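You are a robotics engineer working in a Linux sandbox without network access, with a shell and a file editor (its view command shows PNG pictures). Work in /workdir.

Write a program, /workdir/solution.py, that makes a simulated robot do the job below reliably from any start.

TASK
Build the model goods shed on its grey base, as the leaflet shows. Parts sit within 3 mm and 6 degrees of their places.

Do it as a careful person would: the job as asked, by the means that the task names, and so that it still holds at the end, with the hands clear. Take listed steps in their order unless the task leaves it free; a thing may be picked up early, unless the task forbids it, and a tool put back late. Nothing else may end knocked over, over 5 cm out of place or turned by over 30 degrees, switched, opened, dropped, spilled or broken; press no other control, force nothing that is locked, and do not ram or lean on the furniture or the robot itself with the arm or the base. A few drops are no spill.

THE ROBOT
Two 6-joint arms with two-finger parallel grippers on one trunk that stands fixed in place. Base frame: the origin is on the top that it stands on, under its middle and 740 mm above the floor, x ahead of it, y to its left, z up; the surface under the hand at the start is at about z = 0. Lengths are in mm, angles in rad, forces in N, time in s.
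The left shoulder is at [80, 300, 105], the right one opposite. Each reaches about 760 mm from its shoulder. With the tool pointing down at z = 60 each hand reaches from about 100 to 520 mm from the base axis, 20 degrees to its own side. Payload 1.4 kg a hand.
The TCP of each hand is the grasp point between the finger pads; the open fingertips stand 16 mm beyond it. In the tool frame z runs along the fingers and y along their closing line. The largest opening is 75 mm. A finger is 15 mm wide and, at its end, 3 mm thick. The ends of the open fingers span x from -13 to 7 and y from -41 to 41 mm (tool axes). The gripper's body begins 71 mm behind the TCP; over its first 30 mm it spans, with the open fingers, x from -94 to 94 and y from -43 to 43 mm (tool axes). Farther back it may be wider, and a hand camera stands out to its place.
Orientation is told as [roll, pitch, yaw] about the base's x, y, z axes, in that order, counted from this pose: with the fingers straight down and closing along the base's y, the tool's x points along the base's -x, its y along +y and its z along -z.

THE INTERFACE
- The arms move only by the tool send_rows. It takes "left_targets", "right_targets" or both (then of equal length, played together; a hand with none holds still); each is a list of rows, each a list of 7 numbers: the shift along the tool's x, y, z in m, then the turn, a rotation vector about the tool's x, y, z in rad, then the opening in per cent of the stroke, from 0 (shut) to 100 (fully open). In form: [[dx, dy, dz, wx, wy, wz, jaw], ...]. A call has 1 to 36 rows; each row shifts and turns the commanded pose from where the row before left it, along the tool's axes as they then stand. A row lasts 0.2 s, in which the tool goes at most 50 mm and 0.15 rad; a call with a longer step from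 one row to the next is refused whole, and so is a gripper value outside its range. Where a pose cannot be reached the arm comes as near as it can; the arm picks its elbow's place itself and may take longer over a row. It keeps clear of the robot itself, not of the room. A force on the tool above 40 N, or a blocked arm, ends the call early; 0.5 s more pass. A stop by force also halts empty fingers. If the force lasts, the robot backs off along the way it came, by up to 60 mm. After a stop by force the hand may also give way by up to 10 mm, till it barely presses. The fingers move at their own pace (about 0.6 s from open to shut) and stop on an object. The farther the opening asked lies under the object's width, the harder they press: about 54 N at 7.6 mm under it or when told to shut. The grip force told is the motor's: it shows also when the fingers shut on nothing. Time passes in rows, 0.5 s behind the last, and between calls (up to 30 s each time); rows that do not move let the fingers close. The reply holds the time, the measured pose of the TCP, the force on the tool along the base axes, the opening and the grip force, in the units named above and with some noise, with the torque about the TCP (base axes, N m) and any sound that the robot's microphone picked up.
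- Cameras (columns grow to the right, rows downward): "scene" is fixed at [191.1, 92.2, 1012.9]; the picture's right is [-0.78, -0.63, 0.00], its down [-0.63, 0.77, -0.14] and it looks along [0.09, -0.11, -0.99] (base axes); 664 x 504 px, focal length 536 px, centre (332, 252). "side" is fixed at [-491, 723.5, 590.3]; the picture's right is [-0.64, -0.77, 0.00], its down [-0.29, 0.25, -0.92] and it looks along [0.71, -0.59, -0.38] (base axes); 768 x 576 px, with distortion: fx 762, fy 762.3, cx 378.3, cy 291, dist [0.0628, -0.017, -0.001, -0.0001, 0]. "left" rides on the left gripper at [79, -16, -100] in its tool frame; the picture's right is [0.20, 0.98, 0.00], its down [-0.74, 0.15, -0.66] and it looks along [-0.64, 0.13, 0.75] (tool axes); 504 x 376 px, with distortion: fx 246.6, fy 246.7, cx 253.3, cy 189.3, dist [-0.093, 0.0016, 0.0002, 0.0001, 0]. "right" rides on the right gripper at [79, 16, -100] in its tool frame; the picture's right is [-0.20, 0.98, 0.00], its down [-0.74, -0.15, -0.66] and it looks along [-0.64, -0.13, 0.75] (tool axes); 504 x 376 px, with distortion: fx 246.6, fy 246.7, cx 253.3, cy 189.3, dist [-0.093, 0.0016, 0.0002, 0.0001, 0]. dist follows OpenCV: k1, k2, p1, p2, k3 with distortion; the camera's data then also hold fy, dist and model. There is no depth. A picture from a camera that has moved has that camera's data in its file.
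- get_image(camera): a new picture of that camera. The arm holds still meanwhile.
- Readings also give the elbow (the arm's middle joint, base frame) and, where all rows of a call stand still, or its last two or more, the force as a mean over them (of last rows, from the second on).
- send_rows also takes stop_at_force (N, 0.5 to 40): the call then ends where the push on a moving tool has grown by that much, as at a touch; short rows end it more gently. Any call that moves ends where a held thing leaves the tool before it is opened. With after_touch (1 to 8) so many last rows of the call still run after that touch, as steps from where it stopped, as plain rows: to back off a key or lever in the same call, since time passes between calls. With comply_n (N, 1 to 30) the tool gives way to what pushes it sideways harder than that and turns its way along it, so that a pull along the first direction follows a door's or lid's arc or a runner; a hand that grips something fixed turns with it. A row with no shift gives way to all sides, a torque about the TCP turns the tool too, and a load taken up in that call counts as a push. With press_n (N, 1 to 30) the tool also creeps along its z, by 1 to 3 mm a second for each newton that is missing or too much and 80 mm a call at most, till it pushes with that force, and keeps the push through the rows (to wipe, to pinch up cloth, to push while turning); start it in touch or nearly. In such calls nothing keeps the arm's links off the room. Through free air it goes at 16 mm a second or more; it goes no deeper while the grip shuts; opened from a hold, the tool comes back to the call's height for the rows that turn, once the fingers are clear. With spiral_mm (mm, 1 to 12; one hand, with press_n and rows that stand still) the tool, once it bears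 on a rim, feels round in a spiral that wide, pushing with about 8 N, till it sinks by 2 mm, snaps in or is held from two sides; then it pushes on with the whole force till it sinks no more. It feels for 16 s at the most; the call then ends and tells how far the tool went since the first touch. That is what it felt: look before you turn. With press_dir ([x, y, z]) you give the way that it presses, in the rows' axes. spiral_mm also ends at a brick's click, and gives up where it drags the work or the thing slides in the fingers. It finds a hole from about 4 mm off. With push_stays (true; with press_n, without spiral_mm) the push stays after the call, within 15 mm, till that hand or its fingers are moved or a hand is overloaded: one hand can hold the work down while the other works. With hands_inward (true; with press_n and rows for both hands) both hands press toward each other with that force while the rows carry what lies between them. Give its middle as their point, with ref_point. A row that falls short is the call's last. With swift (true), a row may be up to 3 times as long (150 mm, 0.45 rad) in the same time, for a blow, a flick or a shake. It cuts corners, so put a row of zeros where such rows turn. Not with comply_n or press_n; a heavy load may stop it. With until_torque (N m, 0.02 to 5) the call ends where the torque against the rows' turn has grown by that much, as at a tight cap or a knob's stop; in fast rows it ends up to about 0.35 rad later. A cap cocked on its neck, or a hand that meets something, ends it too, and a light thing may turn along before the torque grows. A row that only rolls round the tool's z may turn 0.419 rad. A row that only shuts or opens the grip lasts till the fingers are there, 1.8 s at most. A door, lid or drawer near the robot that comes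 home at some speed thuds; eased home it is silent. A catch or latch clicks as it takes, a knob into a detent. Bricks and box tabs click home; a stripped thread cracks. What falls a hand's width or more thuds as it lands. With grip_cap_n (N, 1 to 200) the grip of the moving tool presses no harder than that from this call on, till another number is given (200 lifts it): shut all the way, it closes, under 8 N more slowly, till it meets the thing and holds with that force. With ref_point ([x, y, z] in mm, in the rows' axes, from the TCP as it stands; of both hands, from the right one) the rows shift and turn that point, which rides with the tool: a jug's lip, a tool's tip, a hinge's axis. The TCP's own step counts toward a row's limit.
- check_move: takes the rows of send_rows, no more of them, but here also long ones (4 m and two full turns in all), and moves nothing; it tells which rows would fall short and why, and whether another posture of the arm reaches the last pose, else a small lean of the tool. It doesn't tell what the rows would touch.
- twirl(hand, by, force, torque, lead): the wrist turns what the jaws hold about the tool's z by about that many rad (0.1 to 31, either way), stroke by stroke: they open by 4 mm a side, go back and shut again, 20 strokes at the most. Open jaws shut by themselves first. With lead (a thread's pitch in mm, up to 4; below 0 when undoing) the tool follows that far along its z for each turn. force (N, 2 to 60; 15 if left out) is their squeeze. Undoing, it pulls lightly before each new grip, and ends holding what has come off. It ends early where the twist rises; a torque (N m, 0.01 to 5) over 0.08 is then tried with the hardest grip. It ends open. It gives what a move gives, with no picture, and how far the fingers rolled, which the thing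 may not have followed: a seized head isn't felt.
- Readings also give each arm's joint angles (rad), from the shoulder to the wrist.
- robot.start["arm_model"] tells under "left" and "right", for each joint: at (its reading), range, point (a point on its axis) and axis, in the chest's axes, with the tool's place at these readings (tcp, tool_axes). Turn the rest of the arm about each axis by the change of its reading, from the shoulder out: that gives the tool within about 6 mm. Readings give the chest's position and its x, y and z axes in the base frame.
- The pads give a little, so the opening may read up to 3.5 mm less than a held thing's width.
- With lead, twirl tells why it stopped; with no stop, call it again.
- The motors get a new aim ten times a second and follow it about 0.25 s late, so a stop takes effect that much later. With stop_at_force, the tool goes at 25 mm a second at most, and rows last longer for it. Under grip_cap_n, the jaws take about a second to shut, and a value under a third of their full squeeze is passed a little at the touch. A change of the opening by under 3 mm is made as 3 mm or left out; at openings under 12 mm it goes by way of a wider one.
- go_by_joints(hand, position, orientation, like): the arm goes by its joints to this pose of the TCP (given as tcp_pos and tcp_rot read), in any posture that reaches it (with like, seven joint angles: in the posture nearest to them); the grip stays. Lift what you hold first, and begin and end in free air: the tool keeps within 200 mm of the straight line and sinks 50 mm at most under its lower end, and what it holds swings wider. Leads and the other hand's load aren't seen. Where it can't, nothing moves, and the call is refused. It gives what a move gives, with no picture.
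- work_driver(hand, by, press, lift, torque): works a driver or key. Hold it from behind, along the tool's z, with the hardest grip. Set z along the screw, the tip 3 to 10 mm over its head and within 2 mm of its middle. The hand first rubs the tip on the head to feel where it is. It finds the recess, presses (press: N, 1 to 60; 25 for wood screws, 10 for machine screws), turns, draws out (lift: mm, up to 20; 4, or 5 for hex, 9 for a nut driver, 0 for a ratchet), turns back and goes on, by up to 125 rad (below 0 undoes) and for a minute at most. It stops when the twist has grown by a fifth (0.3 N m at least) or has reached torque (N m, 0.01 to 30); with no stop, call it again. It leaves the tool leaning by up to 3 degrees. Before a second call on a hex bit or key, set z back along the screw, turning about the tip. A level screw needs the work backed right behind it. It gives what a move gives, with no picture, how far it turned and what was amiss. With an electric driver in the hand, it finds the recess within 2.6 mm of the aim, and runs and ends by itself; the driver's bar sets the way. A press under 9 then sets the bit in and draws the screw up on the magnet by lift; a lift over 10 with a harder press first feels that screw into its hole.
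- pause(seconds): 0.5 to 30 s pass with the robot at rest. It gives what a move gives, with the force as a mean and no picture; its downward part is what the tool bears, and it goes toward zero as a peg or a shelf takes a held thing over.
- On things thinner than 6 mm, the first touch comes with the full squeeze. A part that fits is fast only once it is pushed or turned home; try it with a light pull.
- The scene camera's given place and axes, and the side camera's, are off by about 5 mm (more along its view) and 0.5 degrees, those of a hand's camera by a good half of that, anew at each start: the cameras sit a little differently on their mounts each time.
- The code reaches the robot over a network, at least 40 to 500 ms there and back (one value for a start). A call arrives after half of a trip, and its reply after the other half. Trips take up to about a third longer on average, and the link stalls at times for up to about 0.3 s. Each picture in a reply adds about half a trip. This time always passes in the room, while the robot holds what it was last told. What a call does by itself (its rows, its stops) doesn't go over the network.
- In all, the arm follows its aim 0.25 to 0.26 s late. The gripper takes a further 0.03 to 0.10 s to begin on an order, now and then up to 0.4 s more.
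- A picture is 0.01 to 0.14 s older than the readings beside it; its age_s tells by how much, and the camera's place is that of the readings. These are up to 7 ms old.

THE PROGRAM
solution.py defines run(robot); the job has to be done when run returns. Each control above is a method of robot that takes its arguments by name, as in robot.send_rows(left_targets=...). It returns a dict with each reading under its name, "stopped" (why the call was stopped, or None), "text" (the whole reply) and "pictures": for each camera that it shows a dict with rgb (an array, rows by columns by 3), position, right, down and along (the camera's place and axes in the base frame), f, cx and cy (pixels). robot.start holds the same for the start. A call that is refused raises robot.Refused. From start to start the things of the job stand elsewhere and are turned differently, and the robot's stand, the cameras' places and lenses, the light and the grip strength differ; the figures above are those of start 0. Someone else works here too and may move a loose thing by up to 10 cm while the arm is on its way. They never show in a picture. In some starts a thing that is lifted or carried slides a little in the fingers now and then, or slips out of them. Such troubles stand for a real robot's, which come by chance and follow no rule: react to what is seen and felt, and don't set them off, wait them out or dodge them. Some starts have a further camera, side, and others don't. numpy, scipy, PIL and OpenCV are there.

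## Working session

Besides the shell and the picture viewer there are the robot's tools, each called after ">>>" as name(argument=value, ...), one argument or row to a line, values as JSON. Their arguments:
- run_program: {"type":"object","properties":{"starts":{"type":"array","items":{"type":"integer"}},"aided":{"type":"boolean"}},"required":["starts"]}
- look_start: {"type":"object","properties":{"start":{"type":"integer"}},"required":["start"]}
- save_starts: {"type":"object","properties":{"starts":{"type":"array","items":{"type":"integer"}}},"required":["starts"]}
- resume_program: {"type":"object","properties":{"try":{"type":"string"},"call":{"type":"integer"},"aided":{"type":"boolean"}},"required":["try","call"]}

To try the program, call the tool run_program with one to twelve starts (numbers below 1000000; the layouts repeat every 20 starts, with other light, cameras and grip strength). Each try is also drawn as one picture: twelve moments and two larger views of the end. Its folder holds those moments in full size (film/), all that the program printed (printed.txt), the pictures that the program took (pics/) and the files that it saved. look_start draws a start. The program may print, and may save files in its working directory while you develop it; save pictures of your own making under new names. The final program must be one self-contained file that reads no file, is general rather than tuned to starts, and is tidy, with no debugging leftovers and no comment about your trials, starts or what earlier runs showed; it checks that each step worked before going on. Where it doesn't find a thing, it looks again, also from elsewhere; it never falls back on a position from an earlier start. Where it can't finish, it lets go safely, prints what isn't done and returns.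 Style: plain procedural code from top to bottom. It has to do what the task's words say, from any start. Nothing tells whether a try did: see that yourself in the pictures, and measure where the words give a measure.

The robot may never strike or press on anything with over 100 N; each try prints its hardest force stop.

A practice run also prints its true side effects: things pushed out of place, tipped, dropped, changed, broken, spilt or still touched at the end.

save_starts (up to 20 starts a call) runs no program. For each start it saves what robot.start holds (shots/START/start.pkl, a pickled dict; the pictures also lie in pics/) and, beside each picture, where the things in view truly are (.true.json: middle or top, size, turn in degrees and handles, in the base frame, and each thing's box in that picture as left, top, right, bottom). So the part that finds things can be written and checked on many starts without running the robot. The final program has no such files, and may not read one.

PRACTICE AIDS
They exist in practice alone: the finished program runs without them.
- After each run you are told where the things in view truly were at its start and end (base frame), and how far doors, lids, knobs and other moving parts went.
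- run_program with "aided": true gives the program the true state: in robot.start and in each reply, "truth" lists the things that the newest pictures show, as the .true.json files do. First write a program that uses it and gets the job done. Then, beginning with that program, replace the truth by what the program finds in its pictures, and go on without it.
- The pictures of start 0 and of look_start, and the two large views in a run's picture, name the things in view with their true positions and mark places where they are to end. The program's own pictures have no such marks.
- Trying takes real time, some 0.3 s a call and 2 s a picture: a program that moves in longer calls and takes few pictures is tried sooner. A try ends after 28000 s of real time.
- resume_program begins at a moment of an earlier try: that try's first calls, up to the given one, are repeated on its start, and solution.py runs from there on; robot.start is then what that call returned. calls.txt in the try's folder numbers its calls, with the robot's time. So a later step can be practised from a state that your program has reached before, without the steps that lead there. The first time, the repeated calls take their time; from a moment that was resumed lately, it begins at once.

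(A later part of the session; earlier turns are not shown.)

```bash
cd /workdir; ls; ls dev dev/src; wc -l dev/src/*; cat dev/src/a_math.py dev/src/b_shapes.py
```

```text
dev
pics
runs
shots
solution.py
start0
v
dev:
__pycache__
a.txt
b.txt
build.sh
bundle.py
camu.py
core.py
diag.py
dv.py
ed.py
expl.py
g9.pkl
g9b.pkl
g9c.pkl
kin.py
lab.py
main_dev.py
old
par.json
par2.json
plan.py
reg.pkl
res.py
resid.py
s9.pkl
sca.pkl
scb.pkl
shp.py
sm.sh
src
t1.py
t2.py
t3.py
t4.py
t5.py
t6.py

dev/src:
a_math.py
b_shapes.py
c_parts.py
d_map.py
e_vision.py
f_arms.py
g_plan.py
h_find.py
h_look.py
i_grasp.py
j_build.py
   85 dev/src/a_math.py
  107 dev/src/b_shapes.py
  101 dev/src/c_parts.py
  107 dev/src/d_map.py
  233 dev/src/e_vision.py
  207 dev/src/f_arms.py
  132 dev/src/g_plan.py
  111 dev/src/h_find.py
  210 dev/src/h_look.py
  122 dev/src/i_grasp.py
  192 dev/src/j_build.py
 1607 total
"""Builds the model goods shed as its leaflet shows. Lengths are in mm, angles in rad.

The fixed camera finds the parts. The hand cameras then fit solid models of the parts to the
edges in their pictures, which tells where the hand, the held part and its seat truly are.
"""
import itertools

import cv2
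import numpy as np
from scipy.spatial import ConvexHull
from scipy.spatial.transform import Rotation

DEG = np.pi / 180
RANDOM = np.random.default_rng(1)


# ---------------------------------------------------------------- poses

def rotation(vector):
    return cv2.Rodrigues(np.asarray(vector, float))[0]


def rotation_vector(R):
    return Rotation.from_matrix(R).as_rotvec()


def pose(R, p=(0, 0, 0)):
    T = np.zeros(np.shape(R)[:-2] + (4, 4))
    T[..., :3, :3], T[..., :3, 3], T[..., 3, 3] = R, p, 1
    return T


def turn(axis, angles):
    """The poses that are turned by these angles about the axis "x", "y" or "z"."""
    i, j = {"x": (1, 2), "y": (2, 0), "z": (0, 1)}[axis]
    T = np.zeros(np.shape(angles) + (4, 4)) + np.eye(4)
    T[..., i, i] = T[..., j, j] = np.cos(angles)
    T[..., j, i], T[..., i, j] = np.sin(angles), -np.sin(angles)
    return T


def at(x=0.0, y=0.0, z=0.0, yaw=0.0):
    T = turn("z", yaw)
    T[..., 0, 3], T[..., 1, 3], T[..., 2, 3] = x, y, z
    return T


def inverse(T):
    return np.linalg.inv(T)


def apply(T, points):
    return np.asarray(points, float) @ np.swapaxes(T[..., :3, :3], -1, -2) + T[..., None, :3, 3]


def nudge(six):
    """The pose of a shift and a turn."""
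    return pose(rotation(six[3:]), six[:3])


def offset(A, B):
    """The shift and turn that lead from pose A to pose B, in the axes of A."""
    D = inverse(A) @ B
    return np.r_[D[:3, 3], rotation_vector(D[:3, :3])]


def yaw_of(T):
    return np.arctan2(T[1, 0] - T[0, 1], T[0, 0] + T[1, 1])


def lean_of(T):
    return np.arccos(np.clip(T[2, 2], -1, 1))


def spread(x, y, z, roll, pitch, yaw):
    """The covariance of a pose, from deviations in mm and degrees."""
    return np.diag(np.square([x, y, z, roll * DEG, pitch * DEG, yaw * DEG]))


def length(v):
    return np.linalg.norm(v, axis=-1)


def unit(v):
    return v / np.maximum(length(v), 1e-9)[..., None]


# ---------------------------------------------------------------- solid models

# The usual colour of each paint on a face that looks up, and on an upright face.
PAINTS = {
    "table": ((224, 184, 154), (224, 184, 154)),
    "mat": ((105, 110, 76), (105, 110, 76)),
    "stone": ((170, 137, 114), (54, 37, 22)),
    "hole": ((76, 56, 42), (36, 24, 16)),
    "step": ((222, 175, 129), (120, 85, 55)),
    "rack": ((152, 100, 53), (71, 38, 11)),
    "post": ((58, 31, 19), (48, 23, 12)),
    "brick": ((150, 58, 34), (92, 28, 12)),
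    "cream": ((203, 157, 118), (122, 87, 53)),
    "green": ((70, 72, 36), (40, 38, 12)),
    "pane": ((90, 62, 44), (62, 39, 24)),
    "beam": ((148, 93, 46), (52, 24, 5)),
    "slate": ((75, 61, 56), (44, 31, 26)),
    "ridge": ((169, 69, 32), (98, 26, 8)),
    "lead": ((102, 79, 68), (58, 39, 29)),
    "zinc": ((190, 150, 120), (120, 89, 62)),
    "lid": ((88, 72, 68), (60, 46, 42)),
    "flue": ((128, 90, 56), (90, 60, 35)),
    "soot": ((72, 38, 24), (40, 22, 12)),
    "clay": ((195, 92, 40), (107, 36, 7)),
    "blue": ((75, 83, 99), (36, 36, 45)),
    "paper": ((202, 166, 139), (202, 166, 139)),
    "print": ((132, 101, 79), (132, 101, 79)),
    "ink": ((70, 49, 37), (70, 49, 37)),
    "finger": ((52, 36, 27), (46, 31, 22)),
}
PAINT_NAMES = list(PAINTS)
PAINT_COLOURS = np.array(list(PAINTS.values()), float)


def solid(points, paint):
    """The convex solid round these points."""
    points = np.array(points, float)
    hull = ConvexHull(points)
    planes = hull.equations[np.unique(hull.equations.round(4) + 0.0, axis=0, return_index=True)[1]]
    corners = points[hull.vertices]
    lies_on = np.abs(corners @ planes[:, :3].T + planes[:, 3]) < 0.02
    edges = [(corners[i], corners[j]) for i, j in itertools.combinations(range(len(corners)), 2)
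             if (lies_on[i] & lies_on[j]).sum() > 1]
    return {"planes": planes, "paint": PAINT_NAMES.index(paint), "edges": edges, "corners": corners}


def box(xs, ys, zs, paint):
    return solid(list(itertools.product(xs, ys, zs)), paint)


def block(x, y, zs, paint):
    """A box of this length and width, centred on the z axis."""
    return box((-x / 2, x / 2), (-y / 2, y / 2), zs, paint)


def drum(radius, zs, paint, x=0.0, y=0.0, sides=20):
    turns = np.arange(sides) * 2 * np.pi / sides
    return solid([(x + radius * np.cos(a), y + radius * np.sin(a), z) for a in turns for z in zs], paint)


def prism(xs, section, paint):
    """A section in y and z, mirrored in y and drawn out along x."""
    return solid([(x, side * y, z) for x in xs for y, z in section for side in (-1, 1)], paint)


def plate(outline, thickness, paint):
    """An outline in x and z, made thick along y."""
    return solid([(x, y, z) for x, z in outline for y in (-thickness / 2, thickness / 2)], paint)


def pierced(xs, ys, zs, holes, floor, paint, floor_paint="hole"):
    """A slab with oblong holes (x0, x1, y0, y1) that reach down to the floor, as boxes."""
    solids = [box(xs, ys, (zs[0], floor), paint)]
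    cuts = sorted({*ys, *(y for hole in holes for y in hole[2:])})
    for y0, y1 in zip(cuts, cuts[1:]):
        gaps = sorted(x for hole in holes if hole[2] <= y0 < hole[3] for x in hole[:2])
        ends = [xs[0], *gaps, xs[1]]
        solids += [box(span, (y0, y1), (floor, zs[1]), paint) for span in zip(ends[::2], ends[1::2])]
    return solids + [box(hole[:2], hole[2:], (floor, floor + 0.05), floor_paint) for hole in holes]


def along_edges(solids, pitch):
    """Points strewn along the edges of solids, each with its edge's direction and number."""
    strewn = []
    for number, (a, b) in enumerate(edge for s in solids for edge in s["edges"]):
        count = int(length(b - a) / pitch + 0.3)
        strewn += [(*(a + (b - a) * (k + 0.5) / count), *unit(b - a), number) for k in range(count)]
    return np.reshape(strewn, (-1, 7))


def shape(solids, hulls=None, pitch=1.5, above=-1e3):
    """Packs solids for ray casting and for fitting their edges above this height.
    The hulls are plainer solids to keep clear of."""
    width = max(len(s["planes"]) for s in solids)
    planes = np.tile([0, 0, 0, -1.0], (len(solids), width, 1))
    for i, s in enumerate(solids):
        planes[i, :len(s["planes"])] = s["planes"]
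    strewn = along_edges(solids, pitch)
    outside = (np.einsum("nc,skc->nsk", strewn[:, :3], planes[..., :3]) + planes[..., 3]).max(2).min(1) > -0.02
    corners = np.concatenate([s["corners"] for s in solids])
    low, high = corners.min(0), corners.max(0)
    hulls = [box(*zip(low, high), "lead")] if hulls is None else hulls
    return {"planes": planes, "paints": np.array([s["paint"] for s in solids]), "strewn": strewn[outside & (strewn[:, 2] > above)],
            "low": low, "high": high, "hulls": [s["planes"] for s in hulls],
            "outline": np.concatenate([along_edges(hulls, 16.0)[:, :3], *(s["corners"] for s in hulls)])}
```

```bash
cd /workdir; cat dev/src/c_parts.py dev/src/d_map.py
```

```text
# ---------------------------------------------------------------- the kit

FINGER_SECTIONS = [(13.7, 7, -4, -0.3, 2.5), (0.2, 7.5, -15.8, -0.5, 4.5), (-13.5, 7.5, -27.9, 0.3, 7),
                   (-57.7, 7.6, -68.0, 3.2, 25.0), (-62.0, 7.6, -90.0, 3.2, 25.0)]  # z, front, back, inside, outside
SOCKETS = [(x, y) for x in (-78, -10, 58) for y in (-40, 40)]
RACK_HOLES = [(x, y) for x in (-25, 25) for y in (-48, 0, 48)]
RACK_SLOTS = {"door": (-69, -48), "window 1": (-23, -48), "window 2": (23, -48), "plain": (69, -48),
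              "partition": (-69, 42), "gable 1": (0, 42), "gable 2": (69, 42)}
RACKED = {**{f"post {number}": ("post rack", at(*hole, 4)) for number, hole in enumerate(RACK_HOLES, 1)},
          **{name: ("wall rack", at(*slot, 4, np.pi / 2)) for name, slot in RACK_SLOTS.items()}}
DECK = 18.0


def finger(side):
    solids = [solid([(x, side * y, z) for z, *xy in pair for x in xy[:2] for y in xy[2:]], "finger")
              for pair in zip(FINGER_SECTIONS, FINGER_SECTIONS[1:])]
    return shape(solids + [box((-90, 9), sorted((-60 * side, 25 * side)), (-100, -60), "finger")], above=-45)


def oblongs(middles, x_size, y_size):
    return [(x - x_size / 2, x + x_size / 2, y - y_size / 2, y + y_size / 2) for x, y in middles]


def base():
    slab = pierced((-101.9, 101.9), (-61.9, 61.9), (0, DECK), oblongs(SOCKETS, 16.7, 16.7), 4, "stone")
    step = box((-63.9, -24.2), (-57.9, -48.7), (DECK, 20), "step")
    return shape([*slab, step], [block(204, 124, (0, DECK), "stone")], above=1)


def wall_rack():
    slots = list(RACK_SLOTS.values())
    return shape(pierced((-81.9, 81.9), (-85, 85), (0, 13.7), oblongs(slots[:4], 7.6, 61.1) + oblongs(slots[4:], 7.6, 73.3), 4, "rack"))


def post():
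    core = [(4.3, 14), (4.3, 70), (3.9, 74.5)]
    ribs = [(3.5, 14), (3.5, 70), (5, 74.5)]
    solids = [block(16, 16, (0, 14), "post"), solid([(a * w, b * w, z) for w, z in core for a in (-1, 1) for b in (-1, 1)], "post")]
    return shape(solids + [solid([(a * x, b * y, z) for w, z in ribs for x in (w, 8) for y in (w, 8)], "post")
                           for a in (-1, 1) for b in (-1, 1)])


def panel(*joinery):
    return shape([block(58.8, 5.5, (0, 61), "cream"), block(55.9, 5.6, (0, 59.2), "brick"), *joinery])


def notched(half, eaves, peak, notch, floor, thickness, paint):
    """The solids of a gable-shaped plate with a notch in its peak."""
    wall = [(side * x, z) for x, z in ((half, 0), (half, eaves), (notch, floor)) for side in (-1, 1)]
    horns = [[(side * half, eaves), (side * notch, peak), (side * notch, eaves)] for side in (-1, 1)]
    return [plate(outline, thickness, paint) for outline in (wall, *horns)]


def gable(facing):
    hull = plate([(side * x, z) for x, z in ((35.5, 0), (35.5, 71.3), (5.5, 92.2)) for side in (-1, 1)], 6, "cream")
    return shape(notched(35.4, 71.2, 92.2, 5.5, 80, 5.5, "cream") + facing, [hull])


def roof():
    slopes = [solid([(x, a * y, z) for x in (-82, 82) for y, z in ((56.2, 4.2), (54, 0), (0, 43.1), (0, 39.7))], "slate") for a in (-1, 1)]
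    ridge = [prism(xs, ((6, 39.1), (6, 47.8), (3.2, 50.3)), "ridge") for xs in ((-82, -62), (-36, 36), (62, 82))]
    collars = [part for x, dx, dy in ((-47, 14.9, 10.9), (50, 13.9, 13.9))
               for part in pierced((x - dx, x + dx), (-dy, dy), (34, 52.1), oblongs([(x, 0)], 2 * dx - 6.7, 2 * dy - 6.7), 43.2, "lead", "lead")]
    hulls = [prism((-82, 82), ((56, 0), (56, 3), (0, 42)), "slate"), block(164, 12, (38, 50), "ridge")]
    return shape(slopes + ridge + collars, hulls + [box((x - 14, x + 14), (-14, 14), (34, 52), "lead") for x in (-49, 49)])


def leaflet():
    def patch(ys, heights, proud, paint):
        return solid(apply(turn("y", 30 * DEG), list(itertools.product((-proud, 1), ys, heights))), paint)

    sketches = [patch((y - 30, y + 30), (h - 18, h + 18), 0.1, "print") for y in (-150, -50, 50, 150) for h in (38, 125, 213)]
    return shape([patch((-211, 211), (0, 303), 0, "paper"), patch((-196, -106), (18, 72), 0.2, "ink"),
                  patch((-85, -10), (22, 72), 0.2, "ink"), *sketches],
                 [plate([(-6, 0), (146, 266), (250, 0)], 434, "paper")], pitch=50.0)


FINGERS = {side: finger(side) for side in (-1, 1)}
FORMS = {
    "mat": shape([block(326, 640, (0.4, 0.7), "mat")], pitch=4.0),
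    "leaflet": leaflet(),
    "base": base(),
    "post rack": shape(pierced((-41.9, 41.9), (-67.8, 67.8), (0, 13.7), oblongs(RACK_HOLES, 18.1, 18.1), 4, "rack")),
    "wall rack": wall_rack(),
    "post": post(),
    "plain": panel(),
    "window": panel(block(26.3, 5.9, (25.2, 49.7), "pane"), block(29.5, 9, (22.7, 25.2), "cream")),
    "door": panel(block(29.6, 6.2, (0, 38.8), "green"), block(33.9, 11, (38.8, 42.2), "cream")),
    "gable": gable(notched(34, 70.1, 89.7, 5.7, 76.7, 5.6, "brick")),
    "partition": gable([]),
    "beam": shape([prism((-76, 76), ((5, 0), (5, 11.4), (0, 15)), "beam")]),
    "roof": roof(),
    "chimney": shape([block(19.7, 19.7, (0, 8.5), "cream"), block(19.8, 19.8, (8.5, 32.6), "brick"), block(21.8, 21.8, (32.6, 41.3), "cream"),
                      drum(6.4, (41.3, 41.35), "flue")]),
    "vent": shape([block(22, 14.3, (0, 25), "zinc"), block(18.1, 14.4, (10.8, 21.6), "pane"),
                   solid([(a * x, b * y, z) for x, y, z in ((12.4, 8.5, 25), (6, 0, 31.4)) for a in (-1, 1) for b in (-1, 1)], "lid")]),
    "barrel": shape([drum(10.7, (0, 29), "blue")]),
    "pot": shape([drum(6.1, (0, 19.9), "clay"), drum(6.7, (19.9, 22), "clay"), drum(4.4, (22, 22.05), "soot")]),
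}


# ---------------------------------------------------------------- the map

# Every thing, arm and camera is a frame with a pose in its parent. COV tells how sure all these
# poses are: each frame has six rows in it, and so has each set of an arm's joint errors.
FRAMES = {}
COV = np.zeros((300, 300))


def put(name, T, cov, parent=None, form=None):
    """Enters a frame anew, forgetting what was known of its pose."""
    frame = FRAMES.setdefault(name, {"rows": slice(6 * len(FRAMES), 6 * len(FRAMES) + 6), "form": form})
    rows = frame["rows"]
    frame.update(T=T, parent=parent, gain=np.eye(len(COV))[rows], errors=np.zeros(6), absent=False, sure=False)
    COV[rows, :] = COV[:, rows] = 0
    COV[rows, rows] = cov


def loosen(name, cov):
    rows = FRAMES[name]["rows"]
    COV[rows, rows] += cov


def lineage(name):
    return [name] + lineage(FRAMES[name]["parent"]) if name else []


def where(name, seen_from=None):
    frame = FRAMES[name]
    T = where(frame["parent"]) @ frame["T"] if frame["parent"] else frame["T"]
    return inverse(where(seen_from)) @ T if seen_from else T


def things():
    return [name for name, frame in FRAMES.items() if frame["form"] and not any(FRAMES[other]["absent"] for other in lineage(name))]


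def family(name):
    """A thing and all that stands on it."""
    return [other for other in things() if name in lineage(other)]


def scenery():
    """The things that do not ride on a hand."""
    return [name for name in things() if not set(lineage(name)) & set(HANDS)]


def kind_of(name):
    return name.rstrip(" 0123456789")


def rates(name, seen_from=None):
    """How the pose of a frame, as seen from another, changes with each row of the map."""
    total = np.zeros((6, len(COV)))
    for other in set(lineage(name)) ^ set(lineage(seen_from)):
        X = where(name, other)
        back = X[:3, :3].T
        carried = np.block([[back, back @ np.cross(np.eye(3), X[:3, 3]).T], [np.zeros((3, 3)), back]])
        total += (1 if other in lineage(name) else -1) * carried @ FRAMES[other]["gain"]
    return total


def doubt(name, seen_from=None):
    """The deviations of the pose of a frame, as seen from another."""
    A = rates(name, seen_from)
    return np.sqrt(np.diag(A @ COV @ A.T))


def hang(name, parent):
    """From now on the frame moves with this parent."""
    A, rows = rates(name, parent), FRAMES[name]["rows"]
    COV[rows, :] = A @ COV
    COV[:, rows] = COV @ A.T
    FRAMES[name].update(T=where(name, parent), parent=parent)


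def correct(step):
    """Nudges all frames and joint errors by their rows of this step."""
    for frame in FRAMES.values():
        frame["T"] = frame["T"] @ nudge(step[frame["rows"]])
        frame["errors"] = frame["errors"] + step[frame["rows"]]
    for hand in HANDS:
        place_arm(hand)


def learn(A, misses, cov):
    """Takes in that the quantities with the rates A are larger by these misses than mapped."""
    gain = COV @ A.T @ np.linalg.inv(A @ COV @ A.T + cov)
    COV[:] -= gain @ A @ COV
    COV[:] = (COV + COV.T) / 2
    correct(gain @ misses)


def settle(name, T, deviations, seen_from=None):
    """Takes in that a frame has this pose, within these deviations in its own axes."""
    learn(rates(name, seen_from), offset(where(name, seen_from), T), spread(*deviations))


def remember():
    return COV.copy(), {name: dict(frame) for name, frame in FRAMES.items()}


def recall(memory):
    COV[:] = memory[0]
    for name, frame in memory[1].items():
        FRAMES[name].update(frame)
```

```bash
cd /workdir; cat dev/src/e_vision.py dev/src/f_arms.py
```

```text
# ---------------------------------------------------------------- pictures and rays

POINT_DOUBT, LINE_DOUBT = 0.55, 0.2  # pixels
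TONE_AXES = np.array([[0.58, 0.58, 0.58], [2.13, -2.13, 0], [1.23, 1.23, -2.46]], np.float32).T
GAMMA = 1.7  # on this scale of brightness a blurred edge is steepest where it truly lies
MODEL_DOUBT = spread(0.08, 0.08, 0.08, 0.05, 0.05, 0.05)


def camera_pose(picture):
    left, _, right = np.linalg.svd(np.c_[picture["right"], picture["down"], picture["along"]])
    return pose(left @ right, picture["position"])


def make_view(name, picture):
    rgb = picture["rgb"].astype(np.float32)
    return {"camera": name, "rgb": rgb, "size": np.array(rgb.shape[1::-1]), "slopes": {},
            "focal": np.array([picture["f"], picture.get("fy", picture["f"])]),
            "centre": np.array([picture["cx"], picture["cy"]]),
            "dist": np.array(picture.get("dist", np.zeros(5)), float)}


def distort(view, xy):
    k1, k2, p1, p2, k3 = view["dist"]
    x, y = xy[..., 0], xy[..., 1]
    r2 = np.minimum(x * x + y * y, 3.0)
    gain = 1 + r2 * (k1 + r2 * (k2 + r2 * k3))
    return np.stack([x * gain + 2 * p1 * x * y + p2 * (r2 + 2 * x * x),
                     y * gain + 2 * p2 * x * y + p1 * (r2 + 2 * y * y)], -1)


def project(view, points):
    """The pixels of points that are given in the camera's axes."""
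    return distort(view, points[..., :2] / np.maximum(points[..., 2:], 1.0)) * view["focal"] + view["centre"]


def rays(view, pixels):
    """The directions, in the camera's axes and with z = 1, of these pixels."""
    wanted = (pixels - view["centre"]) / view["focal"]
    xy = wanted.copy()
    for _ in range(12):
        xy += wanted - distort(view, xy)
    return np.concatenate([xy, np.ones_like(xy[..., :1])], -1)


def cast(C, directions, names):
    """What rays from the camera pose C meet first: depth, index into names, usual colour and colour in full light."""
    count = len(directions)
    falling = directions @ C[2, :3]
    depth = np.where(falling < -1e-3, (-0.3 - C[2, 3]) / np.minimum(falling, -1e-3), 1e4)
    owner, paint, upward = np.full(count, -1), np.zeros(count, int), np.ones(count)
    for index, name in enumerate(names):
        form, T = FRAMES[name]["form"], where(name)
        local = inverse(T) @ C
        origin, ways = local[:3, 3], directions @ local[:3, :3].T + 1e-9
        a, b = (form["low"] - 0.1 - origin) / ways, (form["high"] + 0.1 - origin) / ways
        enter, leave = np.minimum(a, b).max(1), np.maximum(a, b).min(1)
        near = np.flatnonzero((enter < leave) & (leave > 0) & (enter < depth))
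        if not len(near):
            continue
        normals = form["planes"][..., :3]
        rate = (ways[near] @ normals.reshape(-1, 3).T).reshape(len(near), *normals.shape[:2]) + 1e-12
        reach = -(normals @ origin + form["planes"][..., 3]) / rate
        entering = np.where(rate < 0, reach, -1e9)
        enter = entering.max(2)
        enter[(enter > np.where(rate > 0, reach, 1e9).min(2)) | (enter < 0)] = 1e9
        first, each = enter.argmin(1), np.arange(len(near))
        hit = enter[each, first] < depth[near]
        face, chosen = entering[each, first].argmax(1)[hit], near[hit]
        depth[chosen], owner[chosen] = enter[each, first][hit], index
        paint[chosen] = form["paints"][first[hit]]
        upward[chosen] = normals[first[hit], face] @ T[2, :3]
    lit = np.clip(upward * 2, 0, 2).round()[:, None] / 2
    return depth, owner, PAINT_COLOURS[paint, 0] * lit + PAINT_COLOURS[paint, 1] * (1 - lit), PAINT_COLOURS[paint, 0]


def tone(rgb):
    """Colours as brightness and two hues, on a scale where a step is the same in light and shade."""
    return np.log(rgb + 25.0) @ TONE_AXES


def expected_edges(view, names, spacing=3.0):
    """The edge points of these things that the camera should see, with the colours on either side."""
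    C, everything = where(view["camera"]), things()
    found = []
    for index, name in enumerate(names):
        strewn, T = FRAMES[name]["form"]["strewn"], inverse(C) @ where(name)
        seen = apply(T, strewn[:, :3])
        pixels = project(view, seen)
        along = project(view, seen + 0.5 * strewn[:, 3:6] @ T[:3, :3].T) - pixels
        keep = (seen[:, 2] > 15) & (pixels > 3).all(1) & (pixels < view["size"] - 4).all(1)
        keep &= length(along) * seen[:, 2] > 0.08 * view["focal"][0]
        found.append(np.c_[np.full(len(seen), index), strewn[:, :3], seen, pixels, unit(along)[:, ::-1] * (1, -1), strewn[:, 6]][keep])
    found = np.concatenate(found)
    cells = np.c_[found[:, 0], found[:, 7:9] // spacing, found[:, 6] // 4, np.abs(found[:, 9]) // 0.25]
    found = found[np.unique(cells.astype(int) @ [10 ** 11, 10 ** 8, 10 ** 5, 10, 1], return_index=True)[1]]
    found = found[cast(C, found[:, 4:7] / found[:, 6:7], everything)[0] > found[:, 6] - 0.4]
    pixels, across = found[:, 7:9], found[:, 9:11]
    steps = np.array([-2.2, -0.15, 0.15, 2.2])[:, None, None]
    _, owner, *colours = cast(C, rays(view, (pixels + steps * across).reshape(-1, 2)), everything)
    owner, (colour, lit) = owner.reshape(4, -1), np.reshape(colours, (2, 4, -1, 3))
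    jumps = length(np.diff(colour, axis=0))
    own = np.array([everything.index(name) for name in names])[found[:, 0].astype(int)]
    change, lit_change = (tone(each[2]) - tone(each[1]) for each in (colour, lit))
    lit_change = np.where(length(lit_change)[:, None] > 0.25, lit_change, change)
    keep = (length(change) > 0.6) & (jumps[1] > 2.5 * np.maximum(jumps[0], jumps[2])) & (owner[1:3] == own).any(0)
    _, line, crowd = np.unique(found[keep, 0] * 1e4 + found[keep, 11], return_inverse=True, return_counts=True)
    return {"names": names, "index": found[keep, 0].astype(int), "points": found[keep, 1:4],
            "doubt": np.sqrt(POINT_DOUBT ** 2 + crowd[line] * LINE_DOUBT ** 2),
            "across": across[keep], "changes": np.stack([change, lit_change], 1)[keep].astype(np.float32)}


def edge_pixels(view, edges):
    """The pixels of the edge points, and how they move with small nudges of their things."""
    names, each = edges["names"], np.arange(len(edges["index"]))
    T = np.array([where(name, view["camera"]) for name in names])[edges["index"]]
    seen = apply(T, edges["points"][:, None])[:, 0]
    pixels = project(view, seen)
    shifts = np.stack([(project(view, seen + 0.01 * T[:, :3, k]) - pixels) / 0.01 for k in range(3)], -1)
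    moves = np.zeros((len(each), len(names), 2, 6))
    moves[each, edges["index"]] = np.concatenate([shifts, np.cross(edges["points"][:, None], shifts)], -1)
    return pixels, moves.transpose(0, 2, 1, 3).reshape(len(each), 2, 6 * len(names))


def freedom(view, names):
    """How far these things may be off in the picture, as a root of their covariance, and the
    step of the map that goes with each of its columns."""
    A = np.concatenate([rates(name, view["camera"]) for name in names])
    root = np.linalg.cholesky(A @ COV @ A.T + np.kron(np.eye(len(names)), MODEL_DOUBT))
    return A, root, COV @ np.linalg.solve(root, A).T


def sample(image, pixels):
    pixels = pixels.astype(np.float32)
    return cv2.remap(image, pixels[..., 0], pixels[..., 1], cv2.INTER_LINEAR, borderMode=cv2.BORDER_REPLICATE)


def slopes(view, blur):
    """The change of tone along x and y over about four blur widths."""
    if blur not in view["slopes"]:
        soft = cv2.GaussianBlur(tone(view["rgb"]), (0, 0), blur)
        view["slopes"][blur] = [cv2.Sobel(soft, cv2.CV_32F, dx, 1 - dx, scale=np.hypot(blur, 1.2) * 2.5 / 8) for dx in (1, 0)]
    return view["slopes"][blur]


def likeness(change, wanted):
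    """From 0 to 1: how well changes of tone match the wanted ones in direction and size."""
    size = length(wanted)
    along = (change * wanted).sum(-1) / size
    aside = np.maximum((change * change).sum(-1) - along * along, 0)
    return np.clip(along / np.maximum(0.6 * size, 0.36), 0, 1) / (1 + aside / (0.2 + 0.12 * along * along))


def search(view, names):
    """The step of the map, within its doubt, that brings these things roughly onto the picture."""
    edges = expected_edges(view, names, 5.0)
    if len(edges["index"]) < 8:
        return np.zeros(len(COV))
    weights = 1 / np.sqrt(np.bincount(edges["index"])[edges["index"]] + 30.0)
    some = RANDOM.choice(len(weights), min(len(weights), 220), replace=False, p=weights / weights.sum())
    edges = {key: value if key == "names" else value[some] for key, value in edges.items()}
    pixels, moves = edge_pixels(view, edges)
    _, root, steps = freedom(view, names)
    moves = moves.reshape(-1, len(root)) @ root
    _, sizes, axes = np.linalg.svd(moves / np.sqrt(len(pixels)), full_matrices=False)
    axes, sizes = axes[sizes > 0.25], sizes[sizes > 0.25]
    if not (sizes > 0.8).any():
        return np.zeros(len(COV))
    moves, wanted = moves @ axes.T, edges["changes"][:, 0]
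    across = edges["across"].astype(np.float32)
    tries = RANDOM.normal(size=(1200, len(sizes))) * np.where(np.arange(len(sizes)) < 3, 1.3, 0.6)
    tries[0] = 0
    for blur in (4.0, 4.0, 2.5, 2.5, 1.5, 1.5, 1.0):
        if blur > 1.5 and blur > 0.8 * sizes[0]:
            continue
        spots = pixels + (tries @ moves.T).reshape(len(tries), -1, 2)
        dx, dy = slopes(view, blur)
        change = sample(dx, spots) * across[:, :1] + sample(dy, spots) * across[:, 1:]
        score = likeness(change, wanted).mean(1) - 0.004 * (tries ** 2).sum(1)
        best = tries[np.argsort(-score)[:12]]
        tries = np.repeat(best, 30, axis=0)
        tries += RANDOM.normal(size=tries.shape) * np.minimum(0.55 * blur / sizes, 0.6)
        tries[::30] = best
    return steps @ axes.T @ best[0]


def measure(view, edges, pixels, reach):
    """For each edge point, how far across it the picture's own edge lies, and how alike that is."""
    across, steps = edges["across"], np.arange(-reach - 2, reach + 2.1, 0.5)
    spots = pixels[:, None] + steps[:, None] * across[:, None]
    along = across[:, None, ::-1] * (1, -1)
    line = sum(sample(view["rgb"], spots + k * along) for k in (-1.3, 0, 1.3)) / 3
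    tones, line = tone(line), (line / 255) ** GAMMA
    alike = likeness((tones[:, 8:] - tones[:, :-8])[:, None], edges["changes"][:, :, None]).max(1)
    rise, way = line[:, 4:] + line[:, 3:-1] - line[:, 1:-3] - line[:, :-4], unit(line[:, 8:] - line[:, :-8])
    before, middle, after = [(rise[:, k:k + way.shape[1]] * way).sum(2) for k in (1, 2, 3)]
    worth = alike * ((middle >= before) & (middle > after))
    worth *= np.clip(middle / ((middle * alike).max(1, keepdims=True) + 1e-4), 0, 1) ** 0.5
    steps, each = steps[4:-4], np.arange(len(pixels))
    k = (worth * np.exp(-0.5 * (steps / (0.6 * reach)) ** 2)).argmax(1)
    between = 0.5 * (before - after)[each, k] / np.minimum((before - 2 * middle + after)[each, k], -1e-3)
    return steps[k] + 0.5 * np.clip(between, -1, 1), worth[each, k]


def fit(view, names):
    """Corrects the map till the edges of these things lie on the picture's.

    Returns, for each thing, how many edge points should show and which share of them does.
    """
    before, done = remember(), search(view, names)
    correct(done)
    for reach, softness in ((5.0, 1.5), (3.5, 0.8), (2.5, 0.5)):
        edges = expected_edges(view, names)
        if not len(edges["index"]):
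            recall(before)
            return {name: (0, 0.0) for name in names}
        pixels, moves = edge_pixels(view, edges)
        misses, worth = measure(view, edges, pixels, reach)
        A, root, steps = freedom(view, names)
        moves = np.einsum("nc,nck->nk", edges["across"], moves)
        wanted, moves = misses + moves @ (A @ done), moves @ root
        for width in softness * np.array([3, 2, 1.4, 1, 1]):
            weights = (worth / edges["doubt"] / (1 + (misses / width) ** 2)) ** 2
            known = np.eye(len(root)) + (moves.T * weights) @ moves
            best = np.linalg.solve(known, moves.T @ (weights * wanted))
            misses = wanted - moves @ best
        correct(steps @ best - done)
        done = steps @ best
    COV[:] -= steps @ (np.eye(len(root)) - np.linalg.inv(known)) @ steps.T
    counts = np.bincount(edges["index"], minlength=len(names))
    shown = np.bincount(edges["index"], (np.abs(misses) < 1.0) & (worth > 0.3), len(names))
    return dict(zip(names, zip(counts, shown / np.maximum(counts, 1))))


# ---------------------------------------------------------------- the arms

HANDS = {"left": 1, "right": -1}
ARMS = {}
FOOT = (60.0, 300.0, 105.0)
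SHOULDER, UPPER_ARM, FOREARM, FOREARM_BEND, WRIST = 20.0, 264.0, 252.24, 0.2402, 74.1
DOWN = np.diag([-1.0, 1.0, -1.0, 1.0])
WRIST_TO_TCP = at(44.0, 0.0, 166.2)
LOWEST = np.array([-2.58, -1.536, 0.45, -1.536, -1.536, -2.059])
HIGHEST = np.array([2.58, 2.059, 3.054, 1.536, 1.536, 2.059])
FRICTION = np.array([0.006, 0.019, 0.017, 0.014, 0.012, 0.011])  # how far each joint trails its aim
STROKE = 75.0
ERROR_KINDS = {"zero": [0.02, 0.04, 0.04, 0.05, 0.04, 0.03],
               "sag": [1e-4, 0.008, 0.008, 0.012, 0.012, 1e-4],
               "play": [0.003, 1e-4, 1e-4, 0.001, 0.001, 0.001]}
UNMODELLED = spread(1.0, 1.0, 1.0, 0.25, 0.25, 0.25)
JITTER = spread(0.4, 0.4, 0.3, 0.08, 0.08, 0.08)


def links(q):
    """The poses of upper arm, forearm, wrist and TCP on the arm's foot, at these joint angles."""
    q = np.moveaxis(q, -1, 0)
    upper = turn("z", q[0]) @ at(x=SHOULDER) @ turn("y", q[1])
    fore = upper @ at(z=UPPER_ARM) @ turn("y", q[2] - FOREARM_BEND)
    wrist = fore @ at(z=FOREARM) @ turn("y", q[3] + FOREARM_BEND) @ at(z=WRIST) @ turn("y", -np.pi)
    return upper, fore, wrist, wrist @ turn("x", q[4]) @ turn("z", q[5]) @ DOWN @ WRIST_TO_TCP


def joints_for(T):
    """The joint angles for these poses of the TCP on the arm's foot; nan where out of reach."""
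    W = T @ inverse(WRIST_TO_TCP) @ DOWN
    heading = np.arctan2(W[..., 1, 3], W[..., 0, 3])
    M = turn("z", -heading) @ W
    pitch = np.arctan2(M[..., 0, 2], M[..., 2, 2]) + np.pi
    out, up = M[..., 0, 3] - SHOULDER - WRIST * np.sin(pitch), M[..., 2, 3] - WRIST * np.cos(pitch)
    cosine = (out ** 2 + up ** 2 - UPPER_ARM ** 2 - FOREARM ** 2) / (2 * UPPER_ARM * FOREARM)
    bend = np.arccos(np.where(np.abs(cosine) < 1, cosine, np.nan))
    shoulder = np.arctan2(out, up) - np.arctan2(FOREARM * np.sin(bend), UPPER_ARM + FOREARM * np.cos(bend))
    return np.stack([heading, shoulder, bend + FOREARM_BEND, pitch - shoulder - bend - FOREARM_BEND,
                     np.arcsin(np.clip(-M[..., 1, 2], -1, 1)), np.arctan2(M[..., 1, 0], M[..., 1, 1])], -1)


def jacobian(q):
    """The shift and turn of the TCP, in the tool's axes, for each joint's turn."""
    D = inverse(links(q)[3]) @ links(q + 1e-5 * np.eye(6))[3]
    return np.c_[D[:, :3, 3], D[:, 2, 1], D[:, 0, 2], D[:, 1, 0]].T / 1e-5


def foot_of(hand):
    return at(FOOT[0], FOOT[1] * HANDS[hand], FOOT[2])


def joints_at(hand, T):
    """The true joint angles that bring the TCP to these poses of the map."""
    return joints_for(inverse(where(hand + " foot")) @ T @ inverse(FRAMES[hand]["T"]))


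def error_sizes(q, side):
    """How strongly each kind of joint error acts: always, by the hand's lever, by the last move."""
    heights = apply(links(q + 1e-4 * np.eye(7, 6))[3], [(-30, 0, -110)])[:, 0, 2]
    return {"zero": np.ones(6), "sag": (heights[6] - heights[:6]) / 1e-4 / 300, "play": side}


def joint_errors(hand, q, side):
    """How far the joints truly are from their readings."""
    return sum(FRAMES[f"{hand} {kind}"]["errors"] * size for kind, size in error_sizes(q, side).items())


def place_arm(hand):
    """Sets the arm's frame by its readings and by what is known of their errors."""
    arm = ARMS[hand]
    arm["q"] = arm["read"] + joint_errors(hand, arm["read"], arm["side"])
    sizes, J = error_sizes(arm["read"], arm["side"]), jacobian(arm["q"])
    FRAMES[hand + " arm"].update(T=links(arm["q"])[3],
                                 gain=sum(J * size @ FRAMES[f"{hand} {kind}"]["gain"] for kind, size in sizes.items()))


def room_in_joints(hand, q):
    """How far the joints stay inside their ranges, truly and by their readings."""
    read = q - FRAMES[hand + " zero"]["errors"]
    room = np.minimum(np.minimum(q, read - FRICTION) - LOWEST, HIGHEST - np.maximum(q, read + FRICTION))
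    return np.nan_to_num(room.min(-1), nan=-1.0)


def take_joints(hand, read):
    """Takes in new joint readings; what the error model misses fades as the posture changes."""
    arm, rows = ARMS[hand], FRAMES[hand]["rows"]
    way = length(read - arm["read"])
    if way > 0.003:
        kept = np.exp(-way / 0.8)
        FRAMES[hand]["T"] = nudge(kept * offset(np.eye(4), FRAMES[hand]["T"]))
        COV[rows, :] *= kept
        COV[:, rows] *= kept
        loosen(hand, (1 - kept ** 2) * UNMODELLED + JITTER)
    arm["read"] = read
    place_arm(hand)


def read_pose(reply, hand):
    turned = Rotation.from_euler("xyz", reply[hand + "_tcp_rot"]).as_matrix()
    return pose(turned, reply[hand + "_tcp_pos"]) @ DOWN


def take_readings(reply):
    for hand, arm in ARMS.items():
        take_joints(hand, joints_for(inverse(foot_of(hand)) @ read_pose(reply, hand)))
        arm["opening"] = reply[hand + "_opening"]
        for side in (-1, 1):
            put(f"{hand} finger {side}", at(y=side * arm["opening"] / 2), spread(0, 0.3, 0, 0, 0, 0), hand, FINGERS[side])


def enter_arms(start):
    for hand in HANDS:
        T = read_pose(start, hand)
        ARMS[hand] = {"read": joints_for(inverse(foot_of(hand)) @ T), "side": np.zeros(6), "bias": np.zeros(6), "band": FRICTION,
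                      "jaw": STROKE, "held": None}
        for kind, sizes in ERROR_KINDS.items():
            put(f"{hand} {kind}", np.eye(4), np.diag(np.square(sizes)))
        put(hand + " foot", foot_of(hand), spread(20, 20, 20, 0.4, 0.4, 0))
        put(hand + " arm", np.eye(4), np.zeros((6, 6)), hand + " foot")
        put(hand, np.eye(4), UNMODELLED, hand + " arm")
        put(hand + " grip", np.eye(4), np.zeros((6, 6)), hand)
        put(hand + " camera", inverse(T) @ camera_pose(start["pictures"][hand]), spread(2.2, 2.2, 2.8, 0.3, 0.3, 0.3), hand)
    take_readings(start)
    for hand in HANDS:
        settle(hand, where(hand), (6, 6, 6, 30, 30, 30))


# ---------------------------------------------------------------- moving

def set_aim(robot, hand):
    """Makes the pose that the arm reads its commanded pose, from which the next rows count."""
    arm = ARMS[hand]
    arm["aim"] = np.clip(arm["read"], LOWEST + 0.01, HIGHEST - 0.01)
    T = foot_of(hand) @ links(arm["aim"])[3] @ DOWN
    try:
        take_readings(robot.go_by_joints(hand=hand, position=T[:3, 3].tolist(),
                                         orientation=Rotation.from_matrix(T[:3, :3]).as_euler("xyz").tolist()))
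    except robot.Refused:
        pass


def send_aims(robot, hand, aims, rest, **options):
    """Plays these joint aims as rows. False if the robot ended that early."""
    arm, rows = ARMS[hand], []
    jaw = float(np.clip(arm["jaw"] / STROKE, 0, 1) * 100)
    for aim in aims:
        T = links(np.linspace(arm["aim"], aim, 9))[3]
        count = int(max(max(length(step[:3]) / 42, length(step[3:]) / 0.13) for step in map(offset, T, T[1:])) * 8) + 1
        T = links(np.linspace(arm["aim"], aim, count + 1))[3]
        rows += [[*(step * (0.001, 0.001, 0.001, 1, 1, 1)).tolist(), jaw] for step in map(offset, T, T[1:])]
        arm["aim"] = aim
    rows += [[0.0] * 6 + [jaw]] * rest
    for first in range(0, len(rows), 36):
        reply = robot.send_rows(**{hand + "_targets": rows[first:first + 36]}, **options)
        take_readings(reply)
        if reply["stopped"] or "out of reach" in reply["text"]:
            set_aim(robot, hand)
            return False
    return True


def aims_along(hand, path):
    """The aims that lead the true joints along a path: each leads its joint by the friction."""
    arm = ARMS[hand]
    here, aim, aims = arm["q"], arm["aim"], []
    for q in path:
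        moves = np.abs(q - here) > 0.0015
        side = np.where(moves, np.sign(q - here), arm["side"])
        lead = side * arm["band"] + arm["bias"] - joint_errors(hand, q - arm["q"] + arm["read"], side)
        if (side != arm["side"]).any():
            aims.append(np.where(moves, here + lead - 0.15 * side * arm["band"], aim))
        here, aim, arm["side"] = np.where(moves, q, here), np.where(moves, q + lead, aim), side
        aims.append(aim)
    return np.clip(aims, LOWEST + 0.003, HIGHEST - 0.003)


def follow(robot, hand, path, rest=3, free=True):
    """Leads the arm along a path of true joint angles; in free air, learns how far it trails."""
    arm = ARMS[hand]
    before = arm["read"]
    done = send_aims(robot, hand, aims_along(hand, path), rest)
    if done and free and rest > 1:
        trailed = arm["aim"] - arm["read"] - arm["side"] * arm["band"] - arm["bias"]
        trailed = np.clip(trailed, -0.008, 0.008) * ((np.abs(arm["read"] - before) > 0.003) | (trailed * arm["side"] > 0))
        arm["bias"] = arm["bias"] + 0.2 * trailed
        arm["band"] = np.clip(arm["band"] + 0.12 * trailed * arm["side"], 0.4 * FRICTION, 2 * FRICTION)
    return done


def line(hand, A, B, step=12.0):
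    """The joint angles along a straight line of the TCP, without its first pose."""
    way = offset(A, B)
    count = int(max(length(way[:3]) / step, length(way[3:]) / 0.08)) + 1
    return joints_at(hand, np.array([A @ nudge(way * k / count) for k in range(1, count + 1)]))


def go_straight(robot, hand, T, step=12.0, **options):
    path = line(hand, where(hand), T, step)
    return not np.isnan(path).any() and follow(robot, hand, path, **options)


def set_jaws(robot, hand, opening, **options):
    ARMS[hand]["jaw"] = opening
    return send_aims(robot, hand, [], 2, **options)
```

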